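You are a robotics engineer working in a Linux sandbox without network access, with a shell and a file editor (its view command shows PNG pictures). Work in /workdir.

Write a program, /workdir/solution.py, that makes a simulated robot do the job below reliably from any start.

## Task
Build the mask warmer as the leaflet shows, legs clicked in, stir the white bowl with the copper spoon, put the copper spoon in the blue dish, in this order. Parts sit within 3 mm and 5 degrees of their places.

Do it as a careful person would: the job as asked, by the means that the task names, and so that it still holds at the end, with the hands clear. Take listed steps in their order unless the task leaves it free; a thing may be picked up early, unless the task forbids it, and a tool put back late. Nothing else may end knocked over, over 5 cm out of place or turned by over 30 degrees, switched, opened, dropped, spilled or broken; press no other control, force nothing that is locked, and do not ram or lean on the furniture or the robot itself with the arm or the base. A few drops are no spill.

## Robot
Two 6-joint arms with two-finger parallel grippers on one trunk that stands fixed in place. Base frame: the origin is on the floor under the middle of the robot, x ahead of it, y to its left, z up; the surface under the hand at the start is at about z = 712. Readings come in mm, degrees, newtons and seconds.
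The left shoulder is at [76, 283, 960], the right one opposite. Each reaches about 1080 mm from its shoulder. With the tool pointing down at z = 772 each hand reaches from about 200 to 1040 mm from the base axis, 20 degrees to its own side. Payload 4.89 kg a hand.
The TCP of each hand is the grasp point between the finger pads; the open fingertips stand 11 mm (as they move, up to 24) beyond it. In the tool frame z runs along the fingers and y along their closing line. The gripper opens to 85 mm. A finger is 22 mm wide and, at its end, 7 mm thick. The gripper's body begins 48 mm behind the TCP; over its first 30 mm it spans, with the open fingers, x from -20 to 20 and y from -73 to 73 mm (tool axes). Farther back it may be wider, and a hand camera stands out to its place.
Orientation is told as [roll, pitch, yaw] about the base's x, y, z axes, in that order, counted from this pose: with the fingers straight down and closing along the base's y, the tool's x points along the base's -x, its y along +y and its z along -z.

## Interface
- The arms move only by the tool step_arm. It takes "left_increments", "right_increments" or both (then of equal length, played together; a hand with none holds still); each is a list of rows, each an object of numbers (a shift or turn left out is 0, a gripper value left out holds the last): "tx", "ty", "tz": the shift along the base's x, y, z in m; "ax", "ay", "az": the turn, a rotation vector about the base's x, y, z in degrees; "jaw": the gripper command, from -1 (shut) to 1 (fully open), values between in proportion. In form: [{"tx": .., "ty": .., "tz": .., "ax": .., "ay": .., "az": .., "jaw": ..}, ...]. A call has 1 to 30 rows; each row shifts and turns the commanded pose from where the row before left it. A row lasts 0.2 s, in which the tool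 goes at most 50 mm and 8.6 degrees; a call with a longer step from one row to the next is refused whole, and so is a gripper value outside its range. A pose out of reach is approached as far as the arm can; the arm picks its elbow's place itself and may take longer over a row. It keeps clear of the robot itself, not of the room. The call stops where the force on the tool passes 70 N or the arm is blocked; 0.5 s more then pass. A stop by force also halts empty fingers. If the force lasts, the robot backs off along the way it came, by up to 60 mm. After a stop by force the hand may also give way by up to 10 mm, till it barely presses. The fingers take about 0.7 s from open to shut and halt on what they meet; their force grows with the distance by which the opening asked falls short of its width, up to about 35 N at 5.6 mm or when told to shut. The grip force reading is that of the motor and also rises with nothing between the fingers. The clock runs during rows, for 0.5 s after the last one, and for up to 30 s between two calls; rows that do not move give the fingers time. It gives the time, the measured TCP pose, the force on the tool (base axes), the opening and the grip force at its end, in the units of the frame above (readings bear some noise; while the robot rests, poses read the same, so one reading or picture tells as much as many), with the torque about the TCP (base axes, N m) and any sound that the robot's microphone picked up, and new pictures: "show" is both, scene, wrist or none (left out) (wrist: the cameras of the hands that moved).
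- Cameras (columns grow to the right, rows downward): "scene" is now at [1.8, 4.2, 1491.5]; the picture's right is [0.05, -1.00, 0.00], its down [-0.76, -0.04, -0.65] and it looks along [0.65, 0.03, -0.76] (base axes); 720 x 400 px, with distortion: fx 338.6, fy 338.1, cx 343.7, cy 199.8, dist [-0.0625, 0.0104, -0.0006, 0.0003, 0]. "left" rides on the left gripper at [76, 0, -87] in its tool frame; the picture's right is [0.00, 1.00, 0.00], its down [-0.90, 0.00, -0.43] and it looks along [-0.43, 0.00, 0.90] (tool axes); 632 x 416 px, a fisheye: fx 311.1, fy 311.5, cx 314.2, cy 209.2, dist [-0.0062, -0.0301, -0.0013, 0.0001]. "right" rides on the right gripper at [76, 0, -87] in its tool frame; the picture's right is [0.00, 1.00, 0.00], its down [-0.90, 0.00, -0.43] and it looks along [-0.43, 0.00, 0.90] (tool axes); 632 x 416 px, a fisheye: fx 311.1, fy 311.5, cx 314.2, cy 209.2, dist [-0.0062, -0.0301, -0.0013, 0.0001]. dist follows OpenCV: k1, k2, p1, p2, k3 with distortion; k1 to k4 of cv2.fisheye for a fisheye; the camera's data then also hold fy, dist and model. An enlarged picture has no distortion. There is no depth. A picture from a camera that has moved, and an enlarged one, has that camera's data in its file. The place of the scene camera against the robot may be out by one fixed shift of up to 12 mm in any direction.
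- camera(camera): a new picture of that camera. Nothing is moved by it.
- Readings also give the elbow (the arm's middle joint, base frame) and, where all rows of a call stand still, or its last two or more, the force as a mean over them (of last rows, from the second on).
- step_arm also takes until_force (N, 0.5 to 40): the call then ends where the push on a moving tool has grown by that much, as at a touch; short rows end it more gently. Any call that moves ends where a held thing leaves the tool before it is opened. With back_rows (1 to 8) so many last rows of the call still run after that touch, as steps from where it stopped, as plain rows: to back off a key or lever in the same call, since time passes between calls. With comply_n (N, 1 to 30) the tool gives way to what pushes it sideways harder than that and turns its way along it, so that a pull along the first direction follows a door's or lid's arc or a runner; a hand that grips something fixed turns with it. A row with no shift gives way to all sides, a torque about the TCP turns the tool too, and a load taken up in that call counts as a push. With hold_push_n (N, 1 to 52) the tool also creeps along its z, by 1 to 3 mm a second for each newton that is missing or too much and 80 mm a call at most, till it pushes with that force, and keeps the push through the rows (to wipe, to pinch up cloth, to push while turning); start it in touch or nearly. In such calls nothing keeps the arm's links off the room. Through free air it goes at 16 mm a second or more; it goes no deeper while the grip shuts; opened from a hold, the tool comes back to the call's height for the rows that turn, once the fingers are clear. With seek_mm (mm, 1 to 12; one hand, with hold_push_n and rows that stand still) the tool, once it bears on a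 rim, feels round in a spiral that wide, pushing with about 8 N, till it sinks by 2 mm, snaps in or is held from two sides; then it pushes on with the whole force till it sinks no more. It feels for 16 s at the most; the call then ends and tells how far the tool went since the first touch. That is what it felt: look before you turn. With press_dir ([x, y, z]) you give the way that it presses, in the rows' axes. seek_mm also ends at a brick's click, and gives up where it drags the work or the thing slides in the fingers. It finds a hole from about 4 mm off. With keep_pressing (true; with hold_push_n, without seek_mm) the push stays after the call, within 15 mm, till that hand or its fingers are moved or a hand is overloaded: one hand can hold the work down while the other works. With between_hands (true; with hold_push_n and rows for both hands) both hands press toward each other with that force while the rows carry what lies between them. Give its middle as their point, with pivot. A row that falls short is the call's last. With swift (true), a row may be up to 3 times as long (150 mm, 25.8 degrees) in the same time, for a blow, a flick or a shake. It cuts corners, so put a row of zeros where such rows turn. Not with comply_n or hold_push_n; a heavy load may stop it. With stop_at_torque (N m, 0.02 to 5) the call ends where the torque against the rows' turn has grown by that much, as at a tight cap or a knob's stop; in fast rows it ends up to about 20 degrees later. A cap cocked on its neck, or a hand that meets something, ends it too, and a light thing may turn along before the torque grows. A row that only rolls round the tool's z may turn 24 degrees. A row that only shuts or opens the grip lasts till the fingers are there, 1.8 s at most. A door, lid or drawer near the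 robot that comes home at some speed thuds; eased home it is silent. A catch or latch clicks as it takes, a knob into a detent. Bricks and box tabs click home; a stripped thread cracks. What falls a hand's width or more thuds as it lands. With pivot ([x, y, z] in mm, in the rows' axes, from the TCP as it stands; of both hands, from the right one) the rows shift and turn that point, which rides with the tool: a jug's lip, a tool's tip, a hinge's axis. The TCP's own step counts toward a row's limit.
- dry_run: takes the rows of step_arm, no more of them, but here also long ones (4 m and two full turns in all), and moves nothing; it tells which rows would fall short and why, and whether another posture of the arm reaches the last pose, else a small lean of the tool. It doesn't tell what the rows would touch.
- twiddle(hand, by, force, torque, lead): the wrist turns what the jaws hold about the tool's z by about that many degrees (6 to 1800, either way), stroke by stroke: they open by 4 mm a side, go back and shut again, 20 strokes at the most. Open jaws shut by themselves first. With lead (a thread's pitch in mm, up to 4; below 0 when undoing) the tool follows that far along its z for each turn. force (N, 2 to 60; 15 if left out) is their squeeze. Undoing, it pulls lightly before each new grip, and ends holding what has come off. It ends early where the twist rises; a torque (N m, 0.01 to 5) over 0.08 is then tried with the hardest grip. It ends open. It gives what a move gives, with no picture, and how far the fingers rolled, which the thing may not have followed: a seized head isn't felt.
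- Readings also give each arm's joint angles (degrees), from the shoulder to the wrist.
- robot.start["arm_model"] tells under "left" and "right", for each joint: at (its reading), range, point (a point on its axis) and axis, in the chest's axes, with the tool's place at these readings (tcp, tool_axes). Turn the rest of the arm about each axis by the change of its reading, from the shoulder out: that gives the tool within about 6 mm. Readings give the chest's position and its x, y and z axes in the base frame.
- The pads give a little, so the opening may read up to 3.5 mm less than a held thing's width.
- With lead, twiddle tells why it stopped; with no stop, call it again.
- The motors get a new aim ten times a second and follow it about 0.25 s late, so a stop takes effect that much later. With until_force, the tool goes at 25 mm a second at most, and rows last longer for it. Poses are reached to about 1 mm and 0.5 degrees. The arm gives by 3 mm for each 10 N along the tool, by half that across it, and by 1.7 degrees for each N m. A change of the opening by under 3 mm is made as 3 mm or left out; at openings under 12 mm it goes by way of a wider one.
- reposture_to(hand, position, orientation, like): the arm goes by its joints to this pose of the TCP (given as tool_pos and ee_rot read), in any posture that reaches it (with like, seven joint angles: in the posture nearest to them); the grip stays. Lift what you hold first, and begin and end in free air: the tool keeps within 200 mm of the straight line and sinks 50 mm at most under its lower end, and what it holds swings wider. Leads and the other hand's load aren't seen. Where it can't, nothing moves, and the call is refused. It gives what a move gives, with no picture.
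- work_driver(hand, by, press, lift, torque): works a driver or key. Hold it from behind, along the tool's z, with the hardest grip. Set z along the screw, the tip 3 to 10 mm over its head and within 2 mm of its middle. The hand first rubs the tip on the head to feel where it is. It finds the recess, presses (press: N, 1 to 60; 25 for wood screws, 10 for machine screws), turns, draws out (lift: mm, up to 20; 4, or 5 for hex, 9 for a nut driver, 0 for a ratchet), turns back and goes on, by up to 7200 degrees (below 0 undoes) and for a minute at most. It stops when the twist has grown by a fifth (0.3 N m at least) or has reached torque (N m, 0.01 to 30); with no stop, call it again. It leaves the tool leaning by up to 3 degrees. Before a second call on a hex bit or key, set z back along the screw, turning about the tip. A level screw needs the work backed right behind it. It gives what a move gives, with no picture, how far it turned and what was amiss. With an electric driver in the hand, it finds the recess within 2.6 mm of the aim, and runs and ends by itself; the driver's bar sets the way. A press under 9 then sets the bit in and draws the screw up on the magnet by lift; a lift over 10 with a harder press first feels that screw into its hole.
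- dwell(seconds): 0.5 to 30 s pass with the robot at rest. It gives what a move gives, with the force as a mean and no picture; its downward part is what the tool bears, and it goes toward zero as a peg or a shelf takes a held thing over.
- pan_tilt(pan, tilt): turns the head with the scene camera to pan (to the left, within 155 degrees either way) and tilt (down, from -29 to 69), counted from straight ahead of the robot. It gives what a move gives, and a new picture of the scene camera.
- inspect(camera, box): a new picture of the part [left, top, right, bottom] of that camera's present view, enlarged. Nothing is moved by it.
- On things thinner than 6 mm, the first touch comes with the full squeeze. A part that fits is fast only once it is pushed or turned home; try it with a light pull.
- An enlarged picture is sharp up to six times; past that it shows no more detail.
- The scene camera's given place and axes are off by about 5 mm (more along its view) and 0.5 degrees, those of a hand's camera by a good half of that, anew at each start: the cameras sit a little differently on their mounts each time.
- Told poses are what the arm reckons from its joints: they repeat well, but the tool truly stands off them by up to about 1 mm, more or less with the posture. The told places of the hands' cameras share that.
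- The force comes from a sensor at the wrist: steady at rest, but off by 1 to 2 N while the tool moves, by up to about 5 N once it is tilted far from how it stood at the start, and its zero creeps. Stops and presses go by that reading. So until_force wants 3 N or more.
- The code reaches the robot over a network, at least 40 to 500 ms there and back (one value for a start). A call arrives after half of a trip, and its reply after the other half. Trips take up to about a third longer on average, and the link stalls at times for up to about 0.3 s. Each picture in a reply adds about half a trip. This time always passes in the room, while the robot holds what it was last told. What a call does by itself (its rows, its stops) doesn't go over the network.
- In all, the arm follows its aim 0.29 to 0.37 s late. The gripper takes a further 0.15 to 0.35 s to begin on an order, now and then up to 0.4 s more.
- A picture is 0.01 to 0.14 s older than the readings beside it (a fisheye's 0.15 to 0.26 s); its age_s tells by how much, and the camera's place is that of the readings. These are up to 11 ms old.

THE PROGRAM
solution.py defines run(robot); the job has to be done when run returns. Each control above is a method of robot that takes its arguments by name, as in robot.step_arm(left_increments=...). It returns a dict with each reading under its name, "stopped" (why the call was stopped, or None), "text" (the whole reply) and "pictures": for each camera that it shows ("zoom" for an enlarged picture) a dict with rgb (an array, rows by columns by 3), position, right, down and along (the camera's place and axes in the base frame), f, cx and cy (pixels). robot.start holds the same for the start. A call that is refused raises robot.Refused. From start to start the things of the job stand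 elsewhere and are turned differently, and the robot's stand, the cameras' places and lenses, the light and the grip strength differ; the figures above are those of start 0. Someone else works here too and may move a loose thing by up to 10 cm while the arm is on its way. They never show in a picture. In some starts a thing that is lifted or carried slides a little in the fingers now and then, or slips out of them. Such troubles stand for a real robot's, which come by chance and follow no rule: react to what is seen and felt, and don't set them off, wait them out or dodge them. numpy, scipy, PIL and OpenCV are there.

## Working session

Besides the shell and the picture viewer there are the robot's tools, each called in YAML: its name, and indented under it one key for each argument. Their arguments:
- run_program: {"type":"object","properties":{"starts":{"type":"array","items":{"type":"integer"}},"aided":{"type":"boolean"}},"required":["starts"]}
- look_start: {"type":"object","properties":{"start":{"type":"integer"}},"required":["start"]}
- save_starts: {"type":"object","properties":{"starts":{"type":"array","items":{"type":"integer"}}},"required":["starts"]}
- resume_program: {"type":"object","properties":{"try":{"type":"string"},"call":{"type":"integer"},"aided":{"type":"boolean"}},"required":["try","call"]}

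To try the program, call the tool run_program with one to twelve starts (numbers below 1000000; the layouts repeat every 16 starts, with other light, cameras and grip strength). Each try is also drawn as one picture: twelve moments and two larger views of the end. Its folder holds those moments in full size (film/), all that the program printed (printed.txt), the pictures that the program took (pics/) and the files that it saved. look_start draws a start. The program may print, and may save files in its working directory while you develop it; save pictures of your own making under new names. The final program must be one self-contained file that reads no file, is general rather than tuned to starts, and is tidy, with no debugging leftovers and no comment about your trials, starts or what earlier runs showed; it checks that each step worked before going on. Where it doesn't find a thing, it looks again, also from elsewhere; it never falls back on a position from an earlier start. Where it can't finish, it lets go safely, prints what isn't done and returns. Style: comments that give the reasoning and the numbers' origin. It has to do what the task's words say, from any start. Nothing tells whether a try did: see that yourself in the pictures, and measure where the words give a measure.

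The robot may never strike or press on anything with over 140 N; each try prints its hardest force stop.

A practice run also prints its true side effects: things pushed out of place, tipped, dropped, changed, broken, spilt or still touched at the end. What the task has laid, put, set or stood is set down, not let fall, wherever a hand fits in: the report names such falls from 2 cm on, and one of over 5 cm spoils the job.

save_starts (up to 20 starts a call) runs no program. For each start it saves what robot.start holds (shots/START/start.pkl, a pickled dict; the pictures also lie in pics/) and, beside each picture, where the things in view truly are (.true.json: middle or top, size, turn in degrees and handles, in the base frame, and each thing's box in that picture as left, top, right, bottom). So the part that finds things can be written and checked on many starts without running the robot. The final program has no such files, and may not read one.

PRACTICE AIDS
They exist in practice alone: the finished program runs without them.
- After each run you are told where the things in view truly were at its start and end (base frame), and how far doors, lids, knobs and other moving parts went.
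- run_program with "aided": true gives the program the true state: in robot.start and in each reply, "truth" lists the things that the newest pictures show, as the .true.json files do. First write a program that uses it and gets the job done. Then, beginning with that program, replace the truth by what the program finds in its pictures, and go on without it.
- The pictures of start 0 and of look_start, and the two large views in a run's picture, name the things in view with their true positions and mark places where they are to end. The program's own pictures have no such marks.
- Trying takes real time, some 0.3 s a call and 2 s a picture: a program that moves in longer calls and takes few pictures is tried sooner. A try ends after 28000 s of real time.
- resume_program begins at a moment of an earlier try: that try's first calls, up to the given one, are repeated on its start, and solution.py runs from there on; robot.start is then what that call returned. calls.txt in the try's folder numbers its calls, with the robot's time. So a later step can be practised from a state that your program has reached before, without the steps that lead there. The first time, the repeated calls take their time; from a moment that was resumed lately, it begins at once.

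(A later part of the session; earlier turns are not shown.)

```bash
cd /workdir/dev; cat p3_vision.py p4_arm.py
```

```text
# ------------------------------------------------------------------ pictures

class View:
    """A picture with its camera. blockers: (pose, solids) of what rides with that camera."""

    def __init__(self, picture, blockers=()):
        self.picture, self.blockers = picture, list(blockers)
        axes = np.column_stack([picture[k] for k in ("right", "down", "along")])
        self.camera = pose(picture["position"], axes)

    def logs(self):
        """In logarithms an edge is as strong in shade as in the sun; the 20 keeps the grain down."""
        return np.log(cv2.GaussianBlur(np.float32(self.picture["rgb"]), (0, 0), 0.8) + 20)

    def project(self, points):
        """The pixels of points. What lies over 60 degrees off a fisheye's axis is put out of the picture."""
        c = self.picture
        x, y, z = np.moveaxis(apply(inv(self.camera), points), -1, 0)
        if c.get("model") == "fisheye":
            r = np.hypot(x, y) + 1e-9
            a = np.arctan2(r, z)
            scale = np.where(a < 1.05, a * np.polyval([*c["dist"][::-1], 1], a * a), 9) / r
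        else:
            scale = 1 / np.maximum(z, 1e-3)
            if c.get("model") == "radial":
                # Only for aiming enlargements, so the tiny tangential terms are left out.
                scale = scale * np.polyval([c["dist"][1], c["dist"][0], 1], (x * x + y * y) * scale ** 2)
        return np.stack([c["f"] * x * scale + c["cx"], c.get("fy", c["f"]) * y * scale + c["cy"]], -1)

    def inside(self, pixels, border=3):
        return ((pixels >= border) & (pixels < np.array(self.picture["rgb"].shape[1::-1]) - border)).all(-1)

    def sees(self, points, blockers=()):
        """Which points are in the picture and not behind one of the solids."""
        eye = self.camera[:3, 3]
        seen = self.inside(self.project(points))
        starts = points + 0.8 * (eye - points) / norm(eye - points, axis=1, keepdims=True)
        for T, solids in [*self.blockers, *blockers]:
            start = apply(inv(T), starts)
            way = apply(inv(T), eye) - start + 1e-7
            for solid in solids:
                seen &= ~solid.crossed(start, way)
        return seen

    def pixel(self, point):
        """The size of a pixel at that point, in mm."""
        return norm(point - self.camera[:3, 3]) / self.picture["f"]

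    def tints(self):
        """Each pixel's lightness, redness and yellowness against the median of the 30 cm around it."""
        cell = max(4.0, 20 * self.picture["f"] / (self.camera[2, 3] - TABLE))
        coarse = cv2.resize(self.logs, None, fx=1 / cell, fy=1 / cell, interpolation=cv2.INTER_AREA)
        around = cv2.resize(median_filter(coarse, (15, 15, 1)), self.logs.shape[1::-1])
        return (self.logs - around) @ np.float32([[1 / 3, 1, 0], [1 / 3, -1, 1], [1 / 3, 0, -1]])

    def tinted(self, colour, points):
        """Which of these points (rows by columns of them) pass that colour test."""
        pixels = self.project(points)
        return colour(*np.moveaxis(sample(self.tints, pixels), -1, 0)) & self.inside(pixels)


def stitched(tiles):
    """One picture from enlargements that share their camera's place and axes."""
    f = tiles[0]["f"]
    corners = np.vstack([(np.array([(0, 0), t["rgb"].shape[1::-1]]) - (t["cx"], t["cy"])) * f / t["f"]
                         for t in tiles])
    (left, top), (width, height) = corners.min(0), np.ptp(corners, axis=0).astype(int)
    rgb = np.zeros((height, width, 3), np.uint8)
    for t in tiles:
        k = f / t["f"]
        shift = np.array([[k, 0, -left - k * t["cx"]], [0, k, -top - k * t["cy"]]])
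        cv2.warpAffine(np.uint8(t["rgb"]), shift, (width, height), rgb, borderMode=cv2.BORDER_TRANSPARENT)
    return dict(tiles[0], rgb=rgb, fy=f, cx=-left, cy=-top)


def sample(image, pixels):
    return cv2.remap(image, np.clip(pixels, -9, 9999).astype(np.float32), None, cv2.INTER_LINEAR,
                     borderMode=cv2.BORDER_REPLICATE)


def edge_matches(view, shape, T, window, others=()):
    """For each visible edge point of the shape at T, the picture's edge within window mm of it.
    Gives the points (shape frame), the edges' pixels, their normals, and whether one was found."""
    rows = shape.outline(T, view.camera[:3, 3])
    rows = rows[view.sees(apply(T, rows[:, :3]), [(T, shape.solids), *others])]
    if not len(rows):
        return np.zeros((0, 3)), np.zeros((0, 2)), np.zeros((0, 2)), np.zeros(0, bool)
    pixels = view.project(apply(T, rows[:, :3]))
    along = view.project(apply(T, rows[:, :3] + 0.1 * rows[:, 3:])) - pixels
    along /= norm(along, axis=1, keepdims=True) + 1e-12
    normal = along[:, ::-1] * (1, -1)
    span = max(2.0, window / view.pixel(T[:3, 3]))
    offsets = np.arange(-np.ceil(span) - 2, np.ceil(span) + 2.1, 0.5)
    across = pixels[:, None] + offsets[:, None] * normal[:, None]
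    cuts = [sample(view.logs, across + k * along[:, None]) for k in (-1.5, 0, 1.5)]
    profile = np.mean(cuts, 0)
    slope = norm(profile[:, 2:] - profile[:, :-2], axis=2)
    before, here, after, offsets = slope[:, :-2], slope[:, 1:-1], slope[:, 2:], offsets[2:-2]
    # The table's grain and soft shadows stay under 0.02 a pixel. Shiny parts are full of edges, so one
    # has to run within 27 degrees of the right way. Of several a strong, near one is taken.
    askew = norm(cuts[2] - cuts[0], axis=2)[:, 2:-2] / 3
    peak = (here >= before) & (here > after) & (here > np.maximum(0.02, 2 * askew)) & (abs(offsets) <= span)
    merit = peak * np.sqrt(here) * np.exp(-(offsets / span) ** 2)
    index = np.arange(len(rows)), merit.argmax(1)
    curve = np.minimum(before[index] - 2 * here[index] + after[index], -1e-9)
    offset = offsets[index[1]] + np.clip(0.25 * (before[index] - after[index]) / curve, -0.5, 0.5)
    found = merit.max(1) > 0
    # Where the picture is burnt out, a missing edge tells nothing.
    keep = found | (profile[:, profile.shape[1] // 2].max(1) < np.log(252 + 20))
    return rows[keep, :3], (pixels + offset[:, None] * normal)[keep], normal[keep], found[keep]


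def misses(view, T, matches):
    """How far, in pixels, the shape at T lies from the edges that were matched."""
    points, edges, normal, found = matches
    return ((view.project(apply(T, points[found])) - edges[found]) * normal[found]).sum(1)


def agreement(views, shape, T, others=()):
    """The share of the shape's visible edge points that lie on an edge, and their number. The shapes
    are true to half a millimetre; between two places of the camera comes the arm's own error of one."""
    close, count, slack = 0, 0, 0.5 if len(views) == 1 else 1.0
    for view in views:
        matches = edge_matches(view, shape, T, 2 * slack, others)
        close += np.sum(abs(misses(view, T, matches)) < max(1.2, slack / view.pixel(T[:3, 3])))
        count += len(matches[0])
    return close / max(1, count), count


def fit(views, shape, T, freedom, others=(), windows=(4, 2, 1, 1)):
    """Draws the shape from T onto the edges in one or more views. freedom holds the ways in which
    it may move, one a row, each as long as such a move is likely to be."""
    freedom = np.array(freedom, float)
    x, unit = np.zeros(len(freedom)), np.eye(len(freedom))
    for window in windows:
        matched = [(view, edge_matches(view, shape, nudged(T, x @ freedom), window, others),
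                    max(0.6, window / 4 / view.pixel(T[:3, 3]))) for view in views]
        for _ in range(3):
            miss, *moved = [np.concatenate([misses(view, P, matches) / scale for view, matches, scale in matched])
                            for P in (nudged(T, (x + d) @ freedom) for d in (0, *0.01 * unit))]
            slopes = (moved - miss) / 0.01
            # Stray edges count less. Neighbours err alike, so all together count as 20 readings.
            weights = 20 / max(20, len(miss)) / (1 + miss ** 2)
            x -= np.linalg.solve(slopes * weights @ slopes.T + unit, slopes * weights @ miss + x)
    return nudged(T, x @ freedom)


def wide_fit(views, shape, T, freedom, others=(), stride=0.3, enough=0.8, leaps=()):
    """fit draws the shape over no more than some 3 mm, so it is begun anew at strides to either side
    along each freedom, and after each of the leaps, till enough of the edges agree or that makes no
    clear difference any more."""
    nudges = [k * stride * np.array(way) for way in freedom for k in range(-3, 4)] + list(leaps)
    T = fit(views, shape, T, freedom, others)
    share = agreement(views, shape, T, others)[0]
    while share < enough:
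        tries = [fit(views, shape, nudged(T, nudge), freedom, others) for nudge in nudges]
        shares = [agreement(views, shape, other, others)[0] for other in tries]
        if max(shares) < share + 0.04:
            break
        T, share = tries[np.argmax(shares)], max(shares)
    return T


# Freedoms: a thing that stands slides and turns. A camera that is off along its view also shows
# it too high or too low, and one that has fallen may be tilted as well.
SLIDES = np.diag([6, 6, 0, 0, 0, 5])[[0, 1, 5]]
FLOATS = np.vstack([SLIDES, (0, 0, 7, 0, 0, 0)])


def tumbles(shape, T):
    """The freedom of a thing that may lie any way near T."""
    return [*np.diag([5] * 6)[:3], *(about(T, shape.middle(T), 6 * axis) for axis in np.eye(3))]


def colour_share(view, shape, T, others=()):
    """How much more of the shape's own face has its colour than of the ground beside it."""
    if shape.colour is None:
        return 1.0
    shares = []
    for points in (apply(T, shape.patch), apply(T, shape.halo)):
        points = points[view.sees(points, others)]
        shares.append(view.tinted(shape.colour, points[None]).mean() if len(points) else 0.0)
    return shares[0] - shares[1]


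def foot_first(views, T):
    """A lying leg's pose the right way round: its foot is brass, and the pin on its top is steel."""
    foot, pin = (np.mean([sample(view.tints, view.project(apply(T, [[(0, 0, z) for z in heights]])))[..., 2]
                          for view in views]) for heights in (range(2, 6), range(82, 86)))
    print('   ends', round(foot,2), round(pin,2)) #DBG
    return T if foot > pin else T @ pose((0, 0, 88), turn((180, 0, 0)))


def search(view, shape, centre, reach, cell, count=4):
    """The likeliest poses of a shape that stands at the height of centre, within reach of it.
    The picture is redrawn as a plan at each height where the shape has edges, and the edges of
    the plan are matched against the shape's, at every place and turn."""
    rim = int(norm(shape.halo[:, :2], axis=1).max(initial=shape.radius) / cell) + 2
    ticks = np.arange(-int(reach / cell) - rim, int(reach / cell) + rim + 1) * cell
    grid = np.stack([*np.meshgrid(ticks, ticks), np.zeros((len(ticks),) * 2)], -1) + centre
    rows = shape.edges[(shape.edges[:, 2] > 1.5)]
    levels = np.round(rows[:, 2] / 4)
    smooth = cv2.GaussianBlur(view.logs, (0, 0), max(0.3, 0.35 * cell / view.pixel(centre)))
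    plans = {}
    for level in np.unique(levels):
        pixels = view.project(grid + rows[levels == level, 2].mean() * UP)
        dy, dx = np.gradient(sample(smooth, pixels), axis=(0, 1))
        # Directions as doubled angles, so that light-to-dark and dark-to-light count alike;
        # the strength levels off, so that a faint whole outline beats a bright piece of one.
        weight = view.inside(pixels) / ((dx * dx + dy * dy).sum(2) + 0.04 ** 2)
        plans[level] = [cv2.GaussianBlur(np.float32(weight * part.sum(2)), (0, 0), 0.8)
                        for part in (dx * dx - dy * dy, 2 * dx * dy)]
    if shape.colour:
        tinted = np.float32(view.tinted(shape.colour, grid + shape.patch[:, 2].mean() * UP))

    def match(plan, points, values):
        """For each place, the sum of the plan's cells under these points, times their values."""
        stamp = np.zeros((2 * rim + 1,) * 2, np.float32)
        cells = np.round(points[:, :2] / cell).astype(int) + rim
        np.add.at(stamp, (cells[:, 1], cells[:, 0]), values)
        return cv2.matchTemplate(plan, stamp, cv2.TM_CCORR)

    yaws = np.arange(0, shape.period or 1, np.degrees(2 * cell / shape.radius) if shape.period else 1)
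    best, best_yaw = -np.inf, 0.0
    for yaw in yaws:
        R = turn(yaw * UP)
        doubled = 2 * (np.arctan2(rows[:, 4], rows[:, 3]) + np.radians(yaw + 90))
        score = sum(match(plan, rows[levels == level, :3] @ R.T, wave(doubled[levels == level]) / len(rows))
                    for level, pair in plans.items() for plan, wave in zip(pair, (np.cos, np.sin)))
        if shape.colour:
            inner, outer = (match(tinted, p @ R.T, 1 / max(1, len(p))) for p in (shape.patch, shape.halo))
            score = score * (0.3 + 0.7 * np.maximum(inner - outer, 0))
        best, best_yaw = np.maximum(score, best), np.where(score > best, yaw, best_yaw)
    places = grid[rim:-rim, rim:-rim]
    found = []
    for _ in range(count):
        index = np.unravel_index(best.argmax(), best.shape)
        found.append((float(best[index]), flat(*places[index], best_yaw[index])))
        best[norm(places - places[index], axis=2) < 0.4 * shape.radius] = -np.inf
    return found


# ------------------------------------------------------------------ the arm

# The tool's axes at an orientation of [0, 0, 0].
DOWN = np.diag([-1.0, 1.0, -1.0])
# From arm_model: where the left arm's first two axes cross.
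SHOULDER = np.array([60.0, 420.0, 960.0])


class Trouble(Exception):
    """A step did not go as it should."""


def tool(yaw, lean=(0, 0)):
    """The tool's axes: leant about its own level x and y, and then turned about the vertical."""
    return turn(yaw * UP) @ turn((*lean, 0)) @ DOWN


def posture(T):
    """For the left tool at T: the arm's direction, the span from its shoulder to its wrist, and
    the last joint's angle. The lengths are those of arm_model."""
    wrist = T[:3, 3] - 242 * T[:3, 2] - SHOULDER
    azimuth = np.arctan2(wrist[1], wrist[0]) + np.arcsin(min(1, 134 / norm(wrist[:2])))
    side = np.array([-np.sin(azimuth), np.cos(azimuth), 0])
    link = np.cross(T[:3, 2], side)
    link /= norm(link)
    roll = heading((-link @ T[:3, 0], -link @ T[:3, 1]))
    return np.degrees(azimuth), norm(wrist + 134 * side - 100 * link), roll


def within_reach(T, margin=22):
    """The arm is straight at 817 mm and its last joint ends at 175 degrees; both get a margin."""
    _, span, roll = posture(T)
    return span < 817 - margin and abs(roll) < 169


def drawn_in(T):
    """T, shifted toward the shoulder if the arm would have to be all but straight for it."""
    azimuth, span, _ = posture(T)
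    return pose(turn(azimuth * UP) @ (min(0, 1.1 * (807 - span)), 0, 0)) @ T


def route(start, goal, step):
    """Poses from start to goal that begin and end gently, no more than step mm and 7 degrees apart.
    Yaw and lean change apart from each other, so a level load stays level, and the yaw goes the
    way round that the last joint can follow."""
    ends = []
    for T in (start, goal):
        _, _, z, w = Rotation.from_matrix(T[:3, :3] @ DOWN).as_quat()
        azimuth, _, roll = posture(T)
        yaw = azimuth + roll + wrap(2 * heading((w, z)) - azimuth - roll)
        ends.append(np.array([*T[:3, 3], yaw, *turn_vector(turn(-yaw * UP) @ T[:3, :3] @ DOWN)[:2]]))
    change = ends[1] - ends[0]
    # Half way, the eased motion is 1.5 times as fast as its mean.
    count = int(1.5 * max(norm(change[:3]) / step, norm(change[3:]) / 7)) + 1
    shares = np.arange(1, count + 1) / count
    return [pose(p[:3], tool(p[3], p[4:])) for p in ends[0] + np.outer(shares ** 2 * (3 - 2 * shares), change)]


class Arm:
    """One arm, with its latest readings."""

    def __init__(self, robot, side):
        self.robot, self.side, self.reply = robot, side, robot.start

    @property
    def pose(self):
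        R = Rotation.from_euler("xyz", self.reply[f"{self.side}_ee_rot"], degrees=True).as_matrix()
        return pose(self.reply[f"{self.side}_tool_pos"], R @ DOWN)

    @property
    def gap(self):
        return self.reply[f"{self.side}_grip_width"]

    def play(self, rows, **options):
        """Plays the rows and tells why they were stopped, if they were."""
        for first in range(0, len(rows), 30):
            self.reply = self.robot.step_arm(**{f"{self.side}_increments": rows[first:first + 30]}, **options)
            if self.reply["stopped"]:
                break
        return self.reply["stopped"]

    def rows(self, poses):
        """Rows are counted from the measured pose, which also makes up for sag and backlash."""
        steps = [(*(b[:3, 3] - a[:3, 3]) / 1000, *turn_vector(b[:3, :3] @ a[:3, :3].T))
                 for a, b in itertools.pairwise([self.pose, *poses])]
        return [dict(zip(("tx", "ty", "tz", "ax", "ay", "az"), map(float, step))) for step in steps]

    def follow(self, poses):
        """Goes through free air, to within three times the arm's usual error. The still rows let it
        come to rest for a picture."""
        for _ in range(2):
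            stopped = self.play(self.rows(poses) + [{}, {}])
            if stopped:
                raise Trouble(stopped)
            if norm(self.pose[:3, 3] - poses[-1][:3, 3]) < 3:
                return
            poses = route(self.pose, poses[-1], 15)
        raise Trouble("the arm fell short of its aim")

    def move(self, goal, step=40):
        self.follow(route(self.pose, goal, step))

    def creep(self, goal, step, force):
        """Goes straight to goal at step mm a row, and tells whether a touch ended that early."""
        change = goal[:3, 3] - self.pose[:3, 3]
        count = int(norm(change) / step) + 1
        poses = [pose(self.pose[:3, 3] + change * (k + 1) / count, self.pose[:3, :3]) for k in range(count)]
        stopped = self.play(self.rows(poses) + [{}], until_force=force)
        if stopped and "left the tool" in stopped:
            raise Trouble(stopped)
        return bool(stopped)

    def push(self, force, **options):
        """Pushes straight down, and tells whether something was heard to snap in."""
        self.play([{}] * 6, hold_push_n=force, press_dir=[0, 0, -1], **options)
        return "heard: snap" in self.reply["text"]

    def ease_off(self):
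        """Takes back a push, which leaves the aim about half a millimetre too deep for each newton."""
        for _ in range(3):
            force = self.reply[f"{self.side}_ft_force"][2]
            if force > 2.5:
                self.play([{"tz": force * 0.48 / 2000}] * 2 + [{}, {}])

    def open(self, gap):
        """Sets the fingers gap mm apart, of 85 at the most; 0 shuts them with their whole force."""
        self.play([{"jaw": gap / 42.5 - 1}, {}])
```

```bash
cd /workdir/dev; cat p5_world.py
```

```text
# ------------------------------------------------------------------ what stands where

# Beside the robot and high up, where the arms hide nothing of the table from the head.
PARK = {"left": (450, 540, 1150), "right": (330, -620, 1150)}
# With the camera this far off, the fingertips stay over the leaflet, which stands 270 mm high.
OVER_ALL = 440


class Thing:
    """A thing's pose is kept relative to what carries it (another thing, the arm, or None for the
    table), so that it goes along when that moves. One that is doubtful may lie any way."""

    def __init__(self, shape, T, support=None):
        self.shape, self.doubtful = shape, False
        self.put(T, support)

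    def put(self, T, support):
        self.support, self.local = support, inv(support.pose) @ T if support else T

    @property
    def pose(self):
        return self.support.pose @ self.local if self.support else self.local

    @property
    def middle(self):
        return self.shape.middle(self.pose)

    @property
    def points(self):
        return apply(self.pose, self.shape.points)

    @property
    def top(self):
        return self.points[:, 2].max()

    def seen_at(self, T):
        """Takes over a pose from a picture: of the turns that look alike, the nearest to the old one."""
        turned = heading((inv(self.pose) @ T)[:, 0])
        alike = turned - wrap(turned, self.shape.period) if self.shape.period else turned
        self.put(T @ flat(0, 0, 0, -alike), self.support)


class Cell:
    """The arm, the cameras and all that is known about the things on the table."""

    def __init__(self, robot):
        self.robot, self.arm, self.idle_arm = robot, Arm(robot, "left"), Arm(robot, "right")
        # ground: points over which things have been seen to stand, and where there must be table.
        self.things, self.table, self.ground = [], TABLE, []
        self.lens = View(robot.start["pictures"]["left"])
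        self.mount = inv(self.arm.pose) @ self.lens.camera
        self.mount_error, self.calibrated = np.zeros(6), False

    @property
    def load(self):
        return next((t for t in self.things if t.support is self.arm), None)

    @property
    def standing(self):
        """The freedom of a thing that stands, in the pictures of the hand's camera."""
        return SLIDES if self.calibrated else FLOATS

    def solids(self, but=()):
        """Poses and solids of the things whose places are known."""
        return [(t.pose, t.shape.solids) for t in self.things if t not in but and (t.support or not t.doubtful)]

    # -------------------------------------------------------------- moving

    def bulk(self, gap):
        """Points that outline the hand and its load, in the tool frame."""
        load = [apply(self.load.local, self.load.shape.points)] if self.load else []
        return np.vstack([hand_points(gap), *load])

    def covered(self, points, height, but, planned=()):
        """Whether one of the points is inside a thing, or has one within that height over it.
        planned: poses and solids of things that are yet to come."""
        return any(solid.crossed(apply(inv(P), points), np.tile(height * P[2, :3] + 1e-7, (len(points), 1))).any()
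                   for P, solids in [*self.solids(but), *planned] for solid in solids)

    def clear(self, T, gap, but, planned=()):
        """Whether the hand can come straight down to T. Its fingertips may touch what is under them."""
        points = apply(raised(T, 5), hand_points(gap))
        return points[:, 2].min() > self.table and not self.covered(points, 200, but, planned)

    def safe_height(self, T):
        """The height of the TCP at which the hand and its load, near T, pass 18 mm over each thing
        that they come within 25 mm of. The table's other odds and ends are not known; they get 35 mm."""
        points = apply(T, self.bulk(self.arm.gap)[::5])
        floor = np.full(len(points), self.table + 35)
        for thing in self.things:
            if thing is not self.load:
                spread = norm(thing.points[:, :2] - thing.middle[:2], axis=1).max()
                near = norm(points[:, :2] - thing.middle[:2], axis=1) < spread + 25
                floor[near] = np.maximum(floor[near], thing.top)
        return T[2, 3] + (floor + 18 - points[:, 2]).max()

    def travel(self, goal):
        """Goes up, across and down to goal, no higher than it takes to clear the things on the way.
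        Of the 50 mm that a row allows, a load gets less, and the oil least, so that it doesn't slop."""
        step = 40 if not self.load else 22 if self.load.shape is BOWL else 32
        start = self.arm.pose
        height = max(max(T[2, 3], self.safe_height(T)) for T in [start, *route(start, goal, 25)])
        stops = [start, *(raised(T, height - T[2, 3]) for T in (start, goal)), goal]
        self.arm.follow([drawn_in(T) for a, b in itertools.pairwise(stops) for T in route(a, b, step)])

    # -------------------------------------------------------------- seeing

    def aimed(self, picture=None, hand=None):
        """A view of the hand's camera, put right by the mount's error. Without a picture it only
        tells what would be seen."""
        hand = self.arm.pose if hand is None else hand
        view = View(picture or self.lens.picture, [(hand, hand_solids(self.arm.gap))])
        told = view.camera if picture else hand @ self.mount
        view.camera = nudged(told, (self.mount_error.reshape(2, 3) @ hand[:3, :3].T).ravel())
        return view

    def look(self, point, radius):
        """A picture of all within radius of a point: enlarged, unless that needs the whole view.
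        A box of 110 pixels is the sixth of the view past which there is no more detail."""
        view = self.aimed()
        size = np.array(view.picture["rgb"].shape[1::-1])
        half = max(55, int(radius / view.pixel(point)))
        if half > 140:
            return self.aimed(self.robot.camera(camera="left")["pictures"]["left"])
        x, y = np.clip(view.project(point), half, size - half).astype(int).tolist()
        reply = self.robot.inspect(camera="left", box=[x - half, y - half, x + half, y + half])
        return self.aimed(reply["pictures"]["zoom"])

    def overview(self):
        """As much of the table as the arm can reach, seen from the head in four enlarged quarters."""
        self.travel(pose(PARK["left"], DOWN))
        whole = View(self.robot.start["pictures"]["scene"])
        pixels = whole.project([(x, y, self.table) for x in (270, 700, 1150) for y in (-520, 0, 560)])
        size = whole.picture["rgb"].shape[1::-1]
        xs, ys = np.linspace(np.clip(pixels.min(0), 0, size), np.clip(pixels.max(0), 0, size), 3).T.astype(int)
        boxes = [[int(v) for v in (xs[i], ys[j], xs[i + 1], ys[j + 1])] for i in (0, 1) for j in (0, 1)]
        return View(stitched([self.robot.inspect(camera="scene", box=b)["pictures"]["zoom"] for b in boxes]))

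    def guesses(self, overview, shape):
        """Where the overview suggests that a thing stands, the likeliest place first."""
        def merit(score, T):
            """The head's camera may be a centimetre off, so the match is judged with the height left free."""
            T = wide_fit([overview], shape, T, FLOATS, enough=0.75)
            return score * agreement([overview], shape, T)[0] * max(0.1, colour_share(overview, shape, T))

        found = search(overview, shape, np.array([700, 0, self.table]), 480, 2.5 if shape.period else 2, 6)
        merits = [0 if self.covered([shape.middle(T)], 0, ()) else merit(score, T) for score, T in found]
        return [found[i][1] for i in np.argsort(merits)[::-1]]

    def viewpoint(self, point, distance, roll=0):
        """A pose of the hand that shows the point from that distance, leaning no more than the
        reach asks for. With a load the point is looked at beside it, and only the spoon may lean.
        sight is the line from the camera to the point, in the tool's axes."""
        azimuth = posture(pose(point, DOWN))[0]
        if self.load and self.load.shape is not SPOON:
            sight = (-0.1, -np.clip(self.load.local[1, 3] / 130, -0.4, 0.4), 0.92)
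            level = turn(heading(self.load.pose[:, 0]) * UP) @ self.load.local[:3, :3].T
            options = [turn(yaw * UP) @ level for yaw in sorted(range(-180, 180, 20), key=abs)]
        else:
            sight = (-0.25, 0.25, 0.93) if self.load else (-0.37, 0, 0.93)
            options = [turn(turn(azimuth * UP) @ (0, -lean, 0)) @ tool(azimuth + roll) for lean in range(0, 50, 5)]
        for R in options:
            T = pose(point - R @ (distance * np.array(sight) + self.mount[:3, 3]), R)
            T = raised(T, max(0, self.safe_height(T) - T[2, 3]))
            if within_reach(T):
                return T
        raise Trouble("it is out of reach")

    def visit(self, point, radius, distance, roll=0):
        """Goes to look at a point."""
        self.travel(self.viewpoint(point, distance, roll))
        return self.look(point, radius)

    def recognise(self, views, thing, T, freedom, stricter=0.0, **search_options):
        """The thing's pose near T, or None if the pictures don't bear it out. Under 25 edge points,
        some 6 cm of outline, could agree by chance."""
        others = self.solids(but=[thing])
        T = wide_fit(views, thing.shape, T, freedom, others, **search_options)
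        share, count = agreement(views, thing.shape, T, others)
        return T if count >= 25 and share > thing.shape.least + stricter else None

    def merit(self, views, thing, T):
        """How well the pictures show a thing at T: 0 where another thing is, and 0 for the wrong
        colour, unless nearly all edges agree. (Colours are told against the table, so they are
        less sure on other ground.) What is mostly hidden counts less."""
        shape, others = thing.shape, self.solids(but=[thing])
        share, count = agreement(views, shape, T, others)
        merit = share * count / (count + 25)
        coloured = merit > 0.75 or max(colour_share(view, shape, T, others) for view in views) > 0.12
        # The spoon is too thin to have solids, and its handle looks much like a leg that lies.
        handle = shape is LEG and any((abs(apply(inv(t.pose), shape.middle(T))[:2]) < (90, 9)).all()
                                      for t in self.things if t.shape is SPOON)
        return merit if coloured and not handle and not self.covered([shape.middle(T)], 0, [thing]) else 0

    def confirm(self, thing, view=None):
        """Checks from here that a thing is about where it was, and notes its exact place. Its height is
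        known better than one picture can tell it, and is doubted only if the outline won't fit otherwise."""
        view = view or self.look(thing.middle, thing.shape.size + 20)
        for freedom in (SLIDES, FLOATS):
            T = self.recognise([view], thing, thing.pose, freedom)
            if T is not None:
                thing.seen_at(T)
                return True
        return False

    def spot(self, thing):
        """Looks for a thing that stands within 35 mm of where it is expected."""
        shape, place = thing.shape, thing.pose[:3, 3]
        view = self.visit(thing.middle, shape.radius + 50, OVER_ALL)
        for _, guess in search(view, shape, place, 35, 1.4, 2):
            T = self.recognise([view], thing, guess, self.standing)
            if T is not None and self.merit([view], thing, T):
                thing.seen_at(raised(T, place[2] - T[2, 3]))
                return True
        return False

    def stations(self, thing):
        """Where to look for a lost thing, how far around, and with what roll of the hand: at its
        last place, then as far as it may have rolled or been moved, then where the head suggests."""
        yield from ((thing.middle[:2], reach, roll) for reach, roll in ((60, 0), (200, 0), (200, 80), (200, -80)))
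        if not self.load:
            overview = self.overview()
            for outline, _, _ in landings(thing.shape):
                yield from ((T[:2, 3], 200, 0) for T in self.guesses(overview, outline)[:2])

    def suspects(self, view, thing, point, reach):
        """Poses near a point of the table in which the picture may show the thing: each with the
        freedom that it has, and a handicap. A pose that is free to tilt always fits a bit better, and
        things come to rest on the table more often than on each other."""
        shape, others = thing.shape, self.solids(but=[thing])
        for outline, rests, levels in landings(shape):
            for level in levels:
                guesses = search(view, outline, np.array([*point, self.table + level]), reach, 1.2 + reach / 250)
                for T in (guess @ rest for _, guess in guesses for rest in rests):
                    ways = [(self.standing, 0), (tumbles(shape, T), 0.12)]
                    for freedom, handicap in ways if shape in LANDINGS else ways[:1]:
                        yield fit([view], shape, T, freedom, others), freedom, handicap + 0.04 * bool(level)

    def seek(self, thing):
        """Finds a thing whichever way it lies. What one picture suggests has to hold from another
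        side before the hand goes near. Two near pictures then tell its height and its tilt."""
        shape, tried = thing.shape, []

        def ranked(views, suspects):
            """The suspects that the pictures support, the best first."""
            merits = [(self.merit(views, thing, s[0]) - s[2], s) for s in suspects if s[0] is not None]
            print('   ranked', shape.name, len(views), [(round(float(m),2), _p(s[0])) for m,s in sorted(merits,key=lambda m:-m[0])[:3]]) #DBG
            return [suspect for merit, suspect in sorted(merits, key=lambda m: -m[0]) if merit > 0.3]

        def borne_out(views, suspects):
            """The same, once they have been fitted to these pictures."""
            return ranked(views, [(self.recognise(views, thing, s[0], s[1]), *s[1:]) for s in suspects])

        for point, reach, roll in self.stations(thing):
            view = self.visit(np.array([*point, self.table]), reach + shape.size, OVER_ALL, roll)
            suspects = ranked([view], [s for s in self.suspects(view, thing, point, reach)
                                       if all(norm(shape.middle(s[0]) - place) > 15 for place in tried)])
            if not suspects:
                continue
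            tried.append(shape.middle(suspects[0][0]))
            suspects = [s for s in suspects if norm(shape.middle(s[0]) - tried[-1]) < 50][:8]
            rolls = roll - np.copysign(80, roll), roll
            if not borne_out([self.visit(tried[-1], shape.size + 25, OVER_ALL, rolls[0])], suspects):
                continue
            views = [self.visit(tried[-1], shape.size + 25, 240, roll) for roll in rolls[not self.calibrated:]]
            for T, _, _ in borne_out(views, suspects):
                if shape not in LANDINGS:
                    return thing.seen_at(raised(T, self.table - T[2, 3]))
                return thing.put(foot_first(views, T) if shape is LEG and tilt(T) > 50 else T, None)
        raise Trouble(f"the {shape.name} was not found")

    def locate(self, thing):
        """What stands on another thing has moved with it, so that is looked for first, if it can be seen."""
        if not self.load:
            self.arm.open(85)
        if thing.support and thing.shape not in BROAD:
            self.locate(thing.support)
            found = self.confirm(thing) or not thing.doubtful and self.spot(thing)
        else:
            found = not thing.doubtful and self.spot(thing)
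        if not found:
            self.seek(thing)
        thing.doubtful = tilt(thing.pose) > 20
        self.ground.append(thing.points[:, :2])

    def calibrate(self, base):
        """The hand's camera sits up to 7 mm off its told place, mostly along its view. Seen with the
        hand turned three ways, the base is in one place only for the right error of the mount."""
        self.mount_error = np.zeros(6)
        shots = []
        for roll in (-90, 0, 90):
            view = self.visit(apply(base.pose, (0, 0, BASE.height)), 120, 260, roll)
            T = search(view, BASE, base.pose[:3, 3], 30, 1.5, 1)[0][1]
            T = self.recognise([view], base, T, np.diag([10, 10, 6, 0.4, 0.4, 3]))
            if T is None:
                raise Trouble("the base was not where it had been")
            base.seen_at(T)
            shots.append((view.picture, self.arm.pose, edge_matches(view, BASE, base.pose, 1)))
            base.seen_at(flat(*T[:2, 3], self.table, heading(T[:, 0])))

        def residuals(x):
            """x counts in likely errors of the mount and the base. The edges err alike, so count an eighth."""
            self.mount_error = x[:6] * (2, 2, 5, 0.3, 0.3, 0.3)
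            T = nudged(base.pose, x[6:] @ SLIDES)
            return np.concatenate([x, *(misses(self.aimed(p, hand), T, m) / 8 for p, hand, m in shots)])

        x = least_squares(residuals, np.zeros(9), loss="soft_l1").x
        if np.percentile(8 * abs(residuals(x)), 80) > 2:
            raise Trouble("the base moved while it was measured")
        base.seen_at(nudged(base.pose, x[6:] @ SLIDES))
        self.calibrated = True

    def feel_table(self, base):
        """One view can't tell a height from the camera's error along its view, so the shut
        fingertips touch the top of the base, between its recess and its edge."""
        spot = apply(base.pose, (50, 0, BASE.height))
        goal = pose(spot + fingertip(0) * UP, tool(posture(pose(spot, DOWN))[0]))
        self.arm.open(0)
        self.travel(raised(goal, 20))
        if not self.arm.creep(raised(goal, -15), 2, 4):
            raise Trouble("the base was not felt")
        step = self.arm.pose[2, 3] - goal[2, 3]
        self.table += step
        for thing in self.things:
            if not thing.support:
                thing.put(raised(thing.pose, step), None)
        self.arm.move(raised(self.arm.pose, 30))
        self.arm.open(85)
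```

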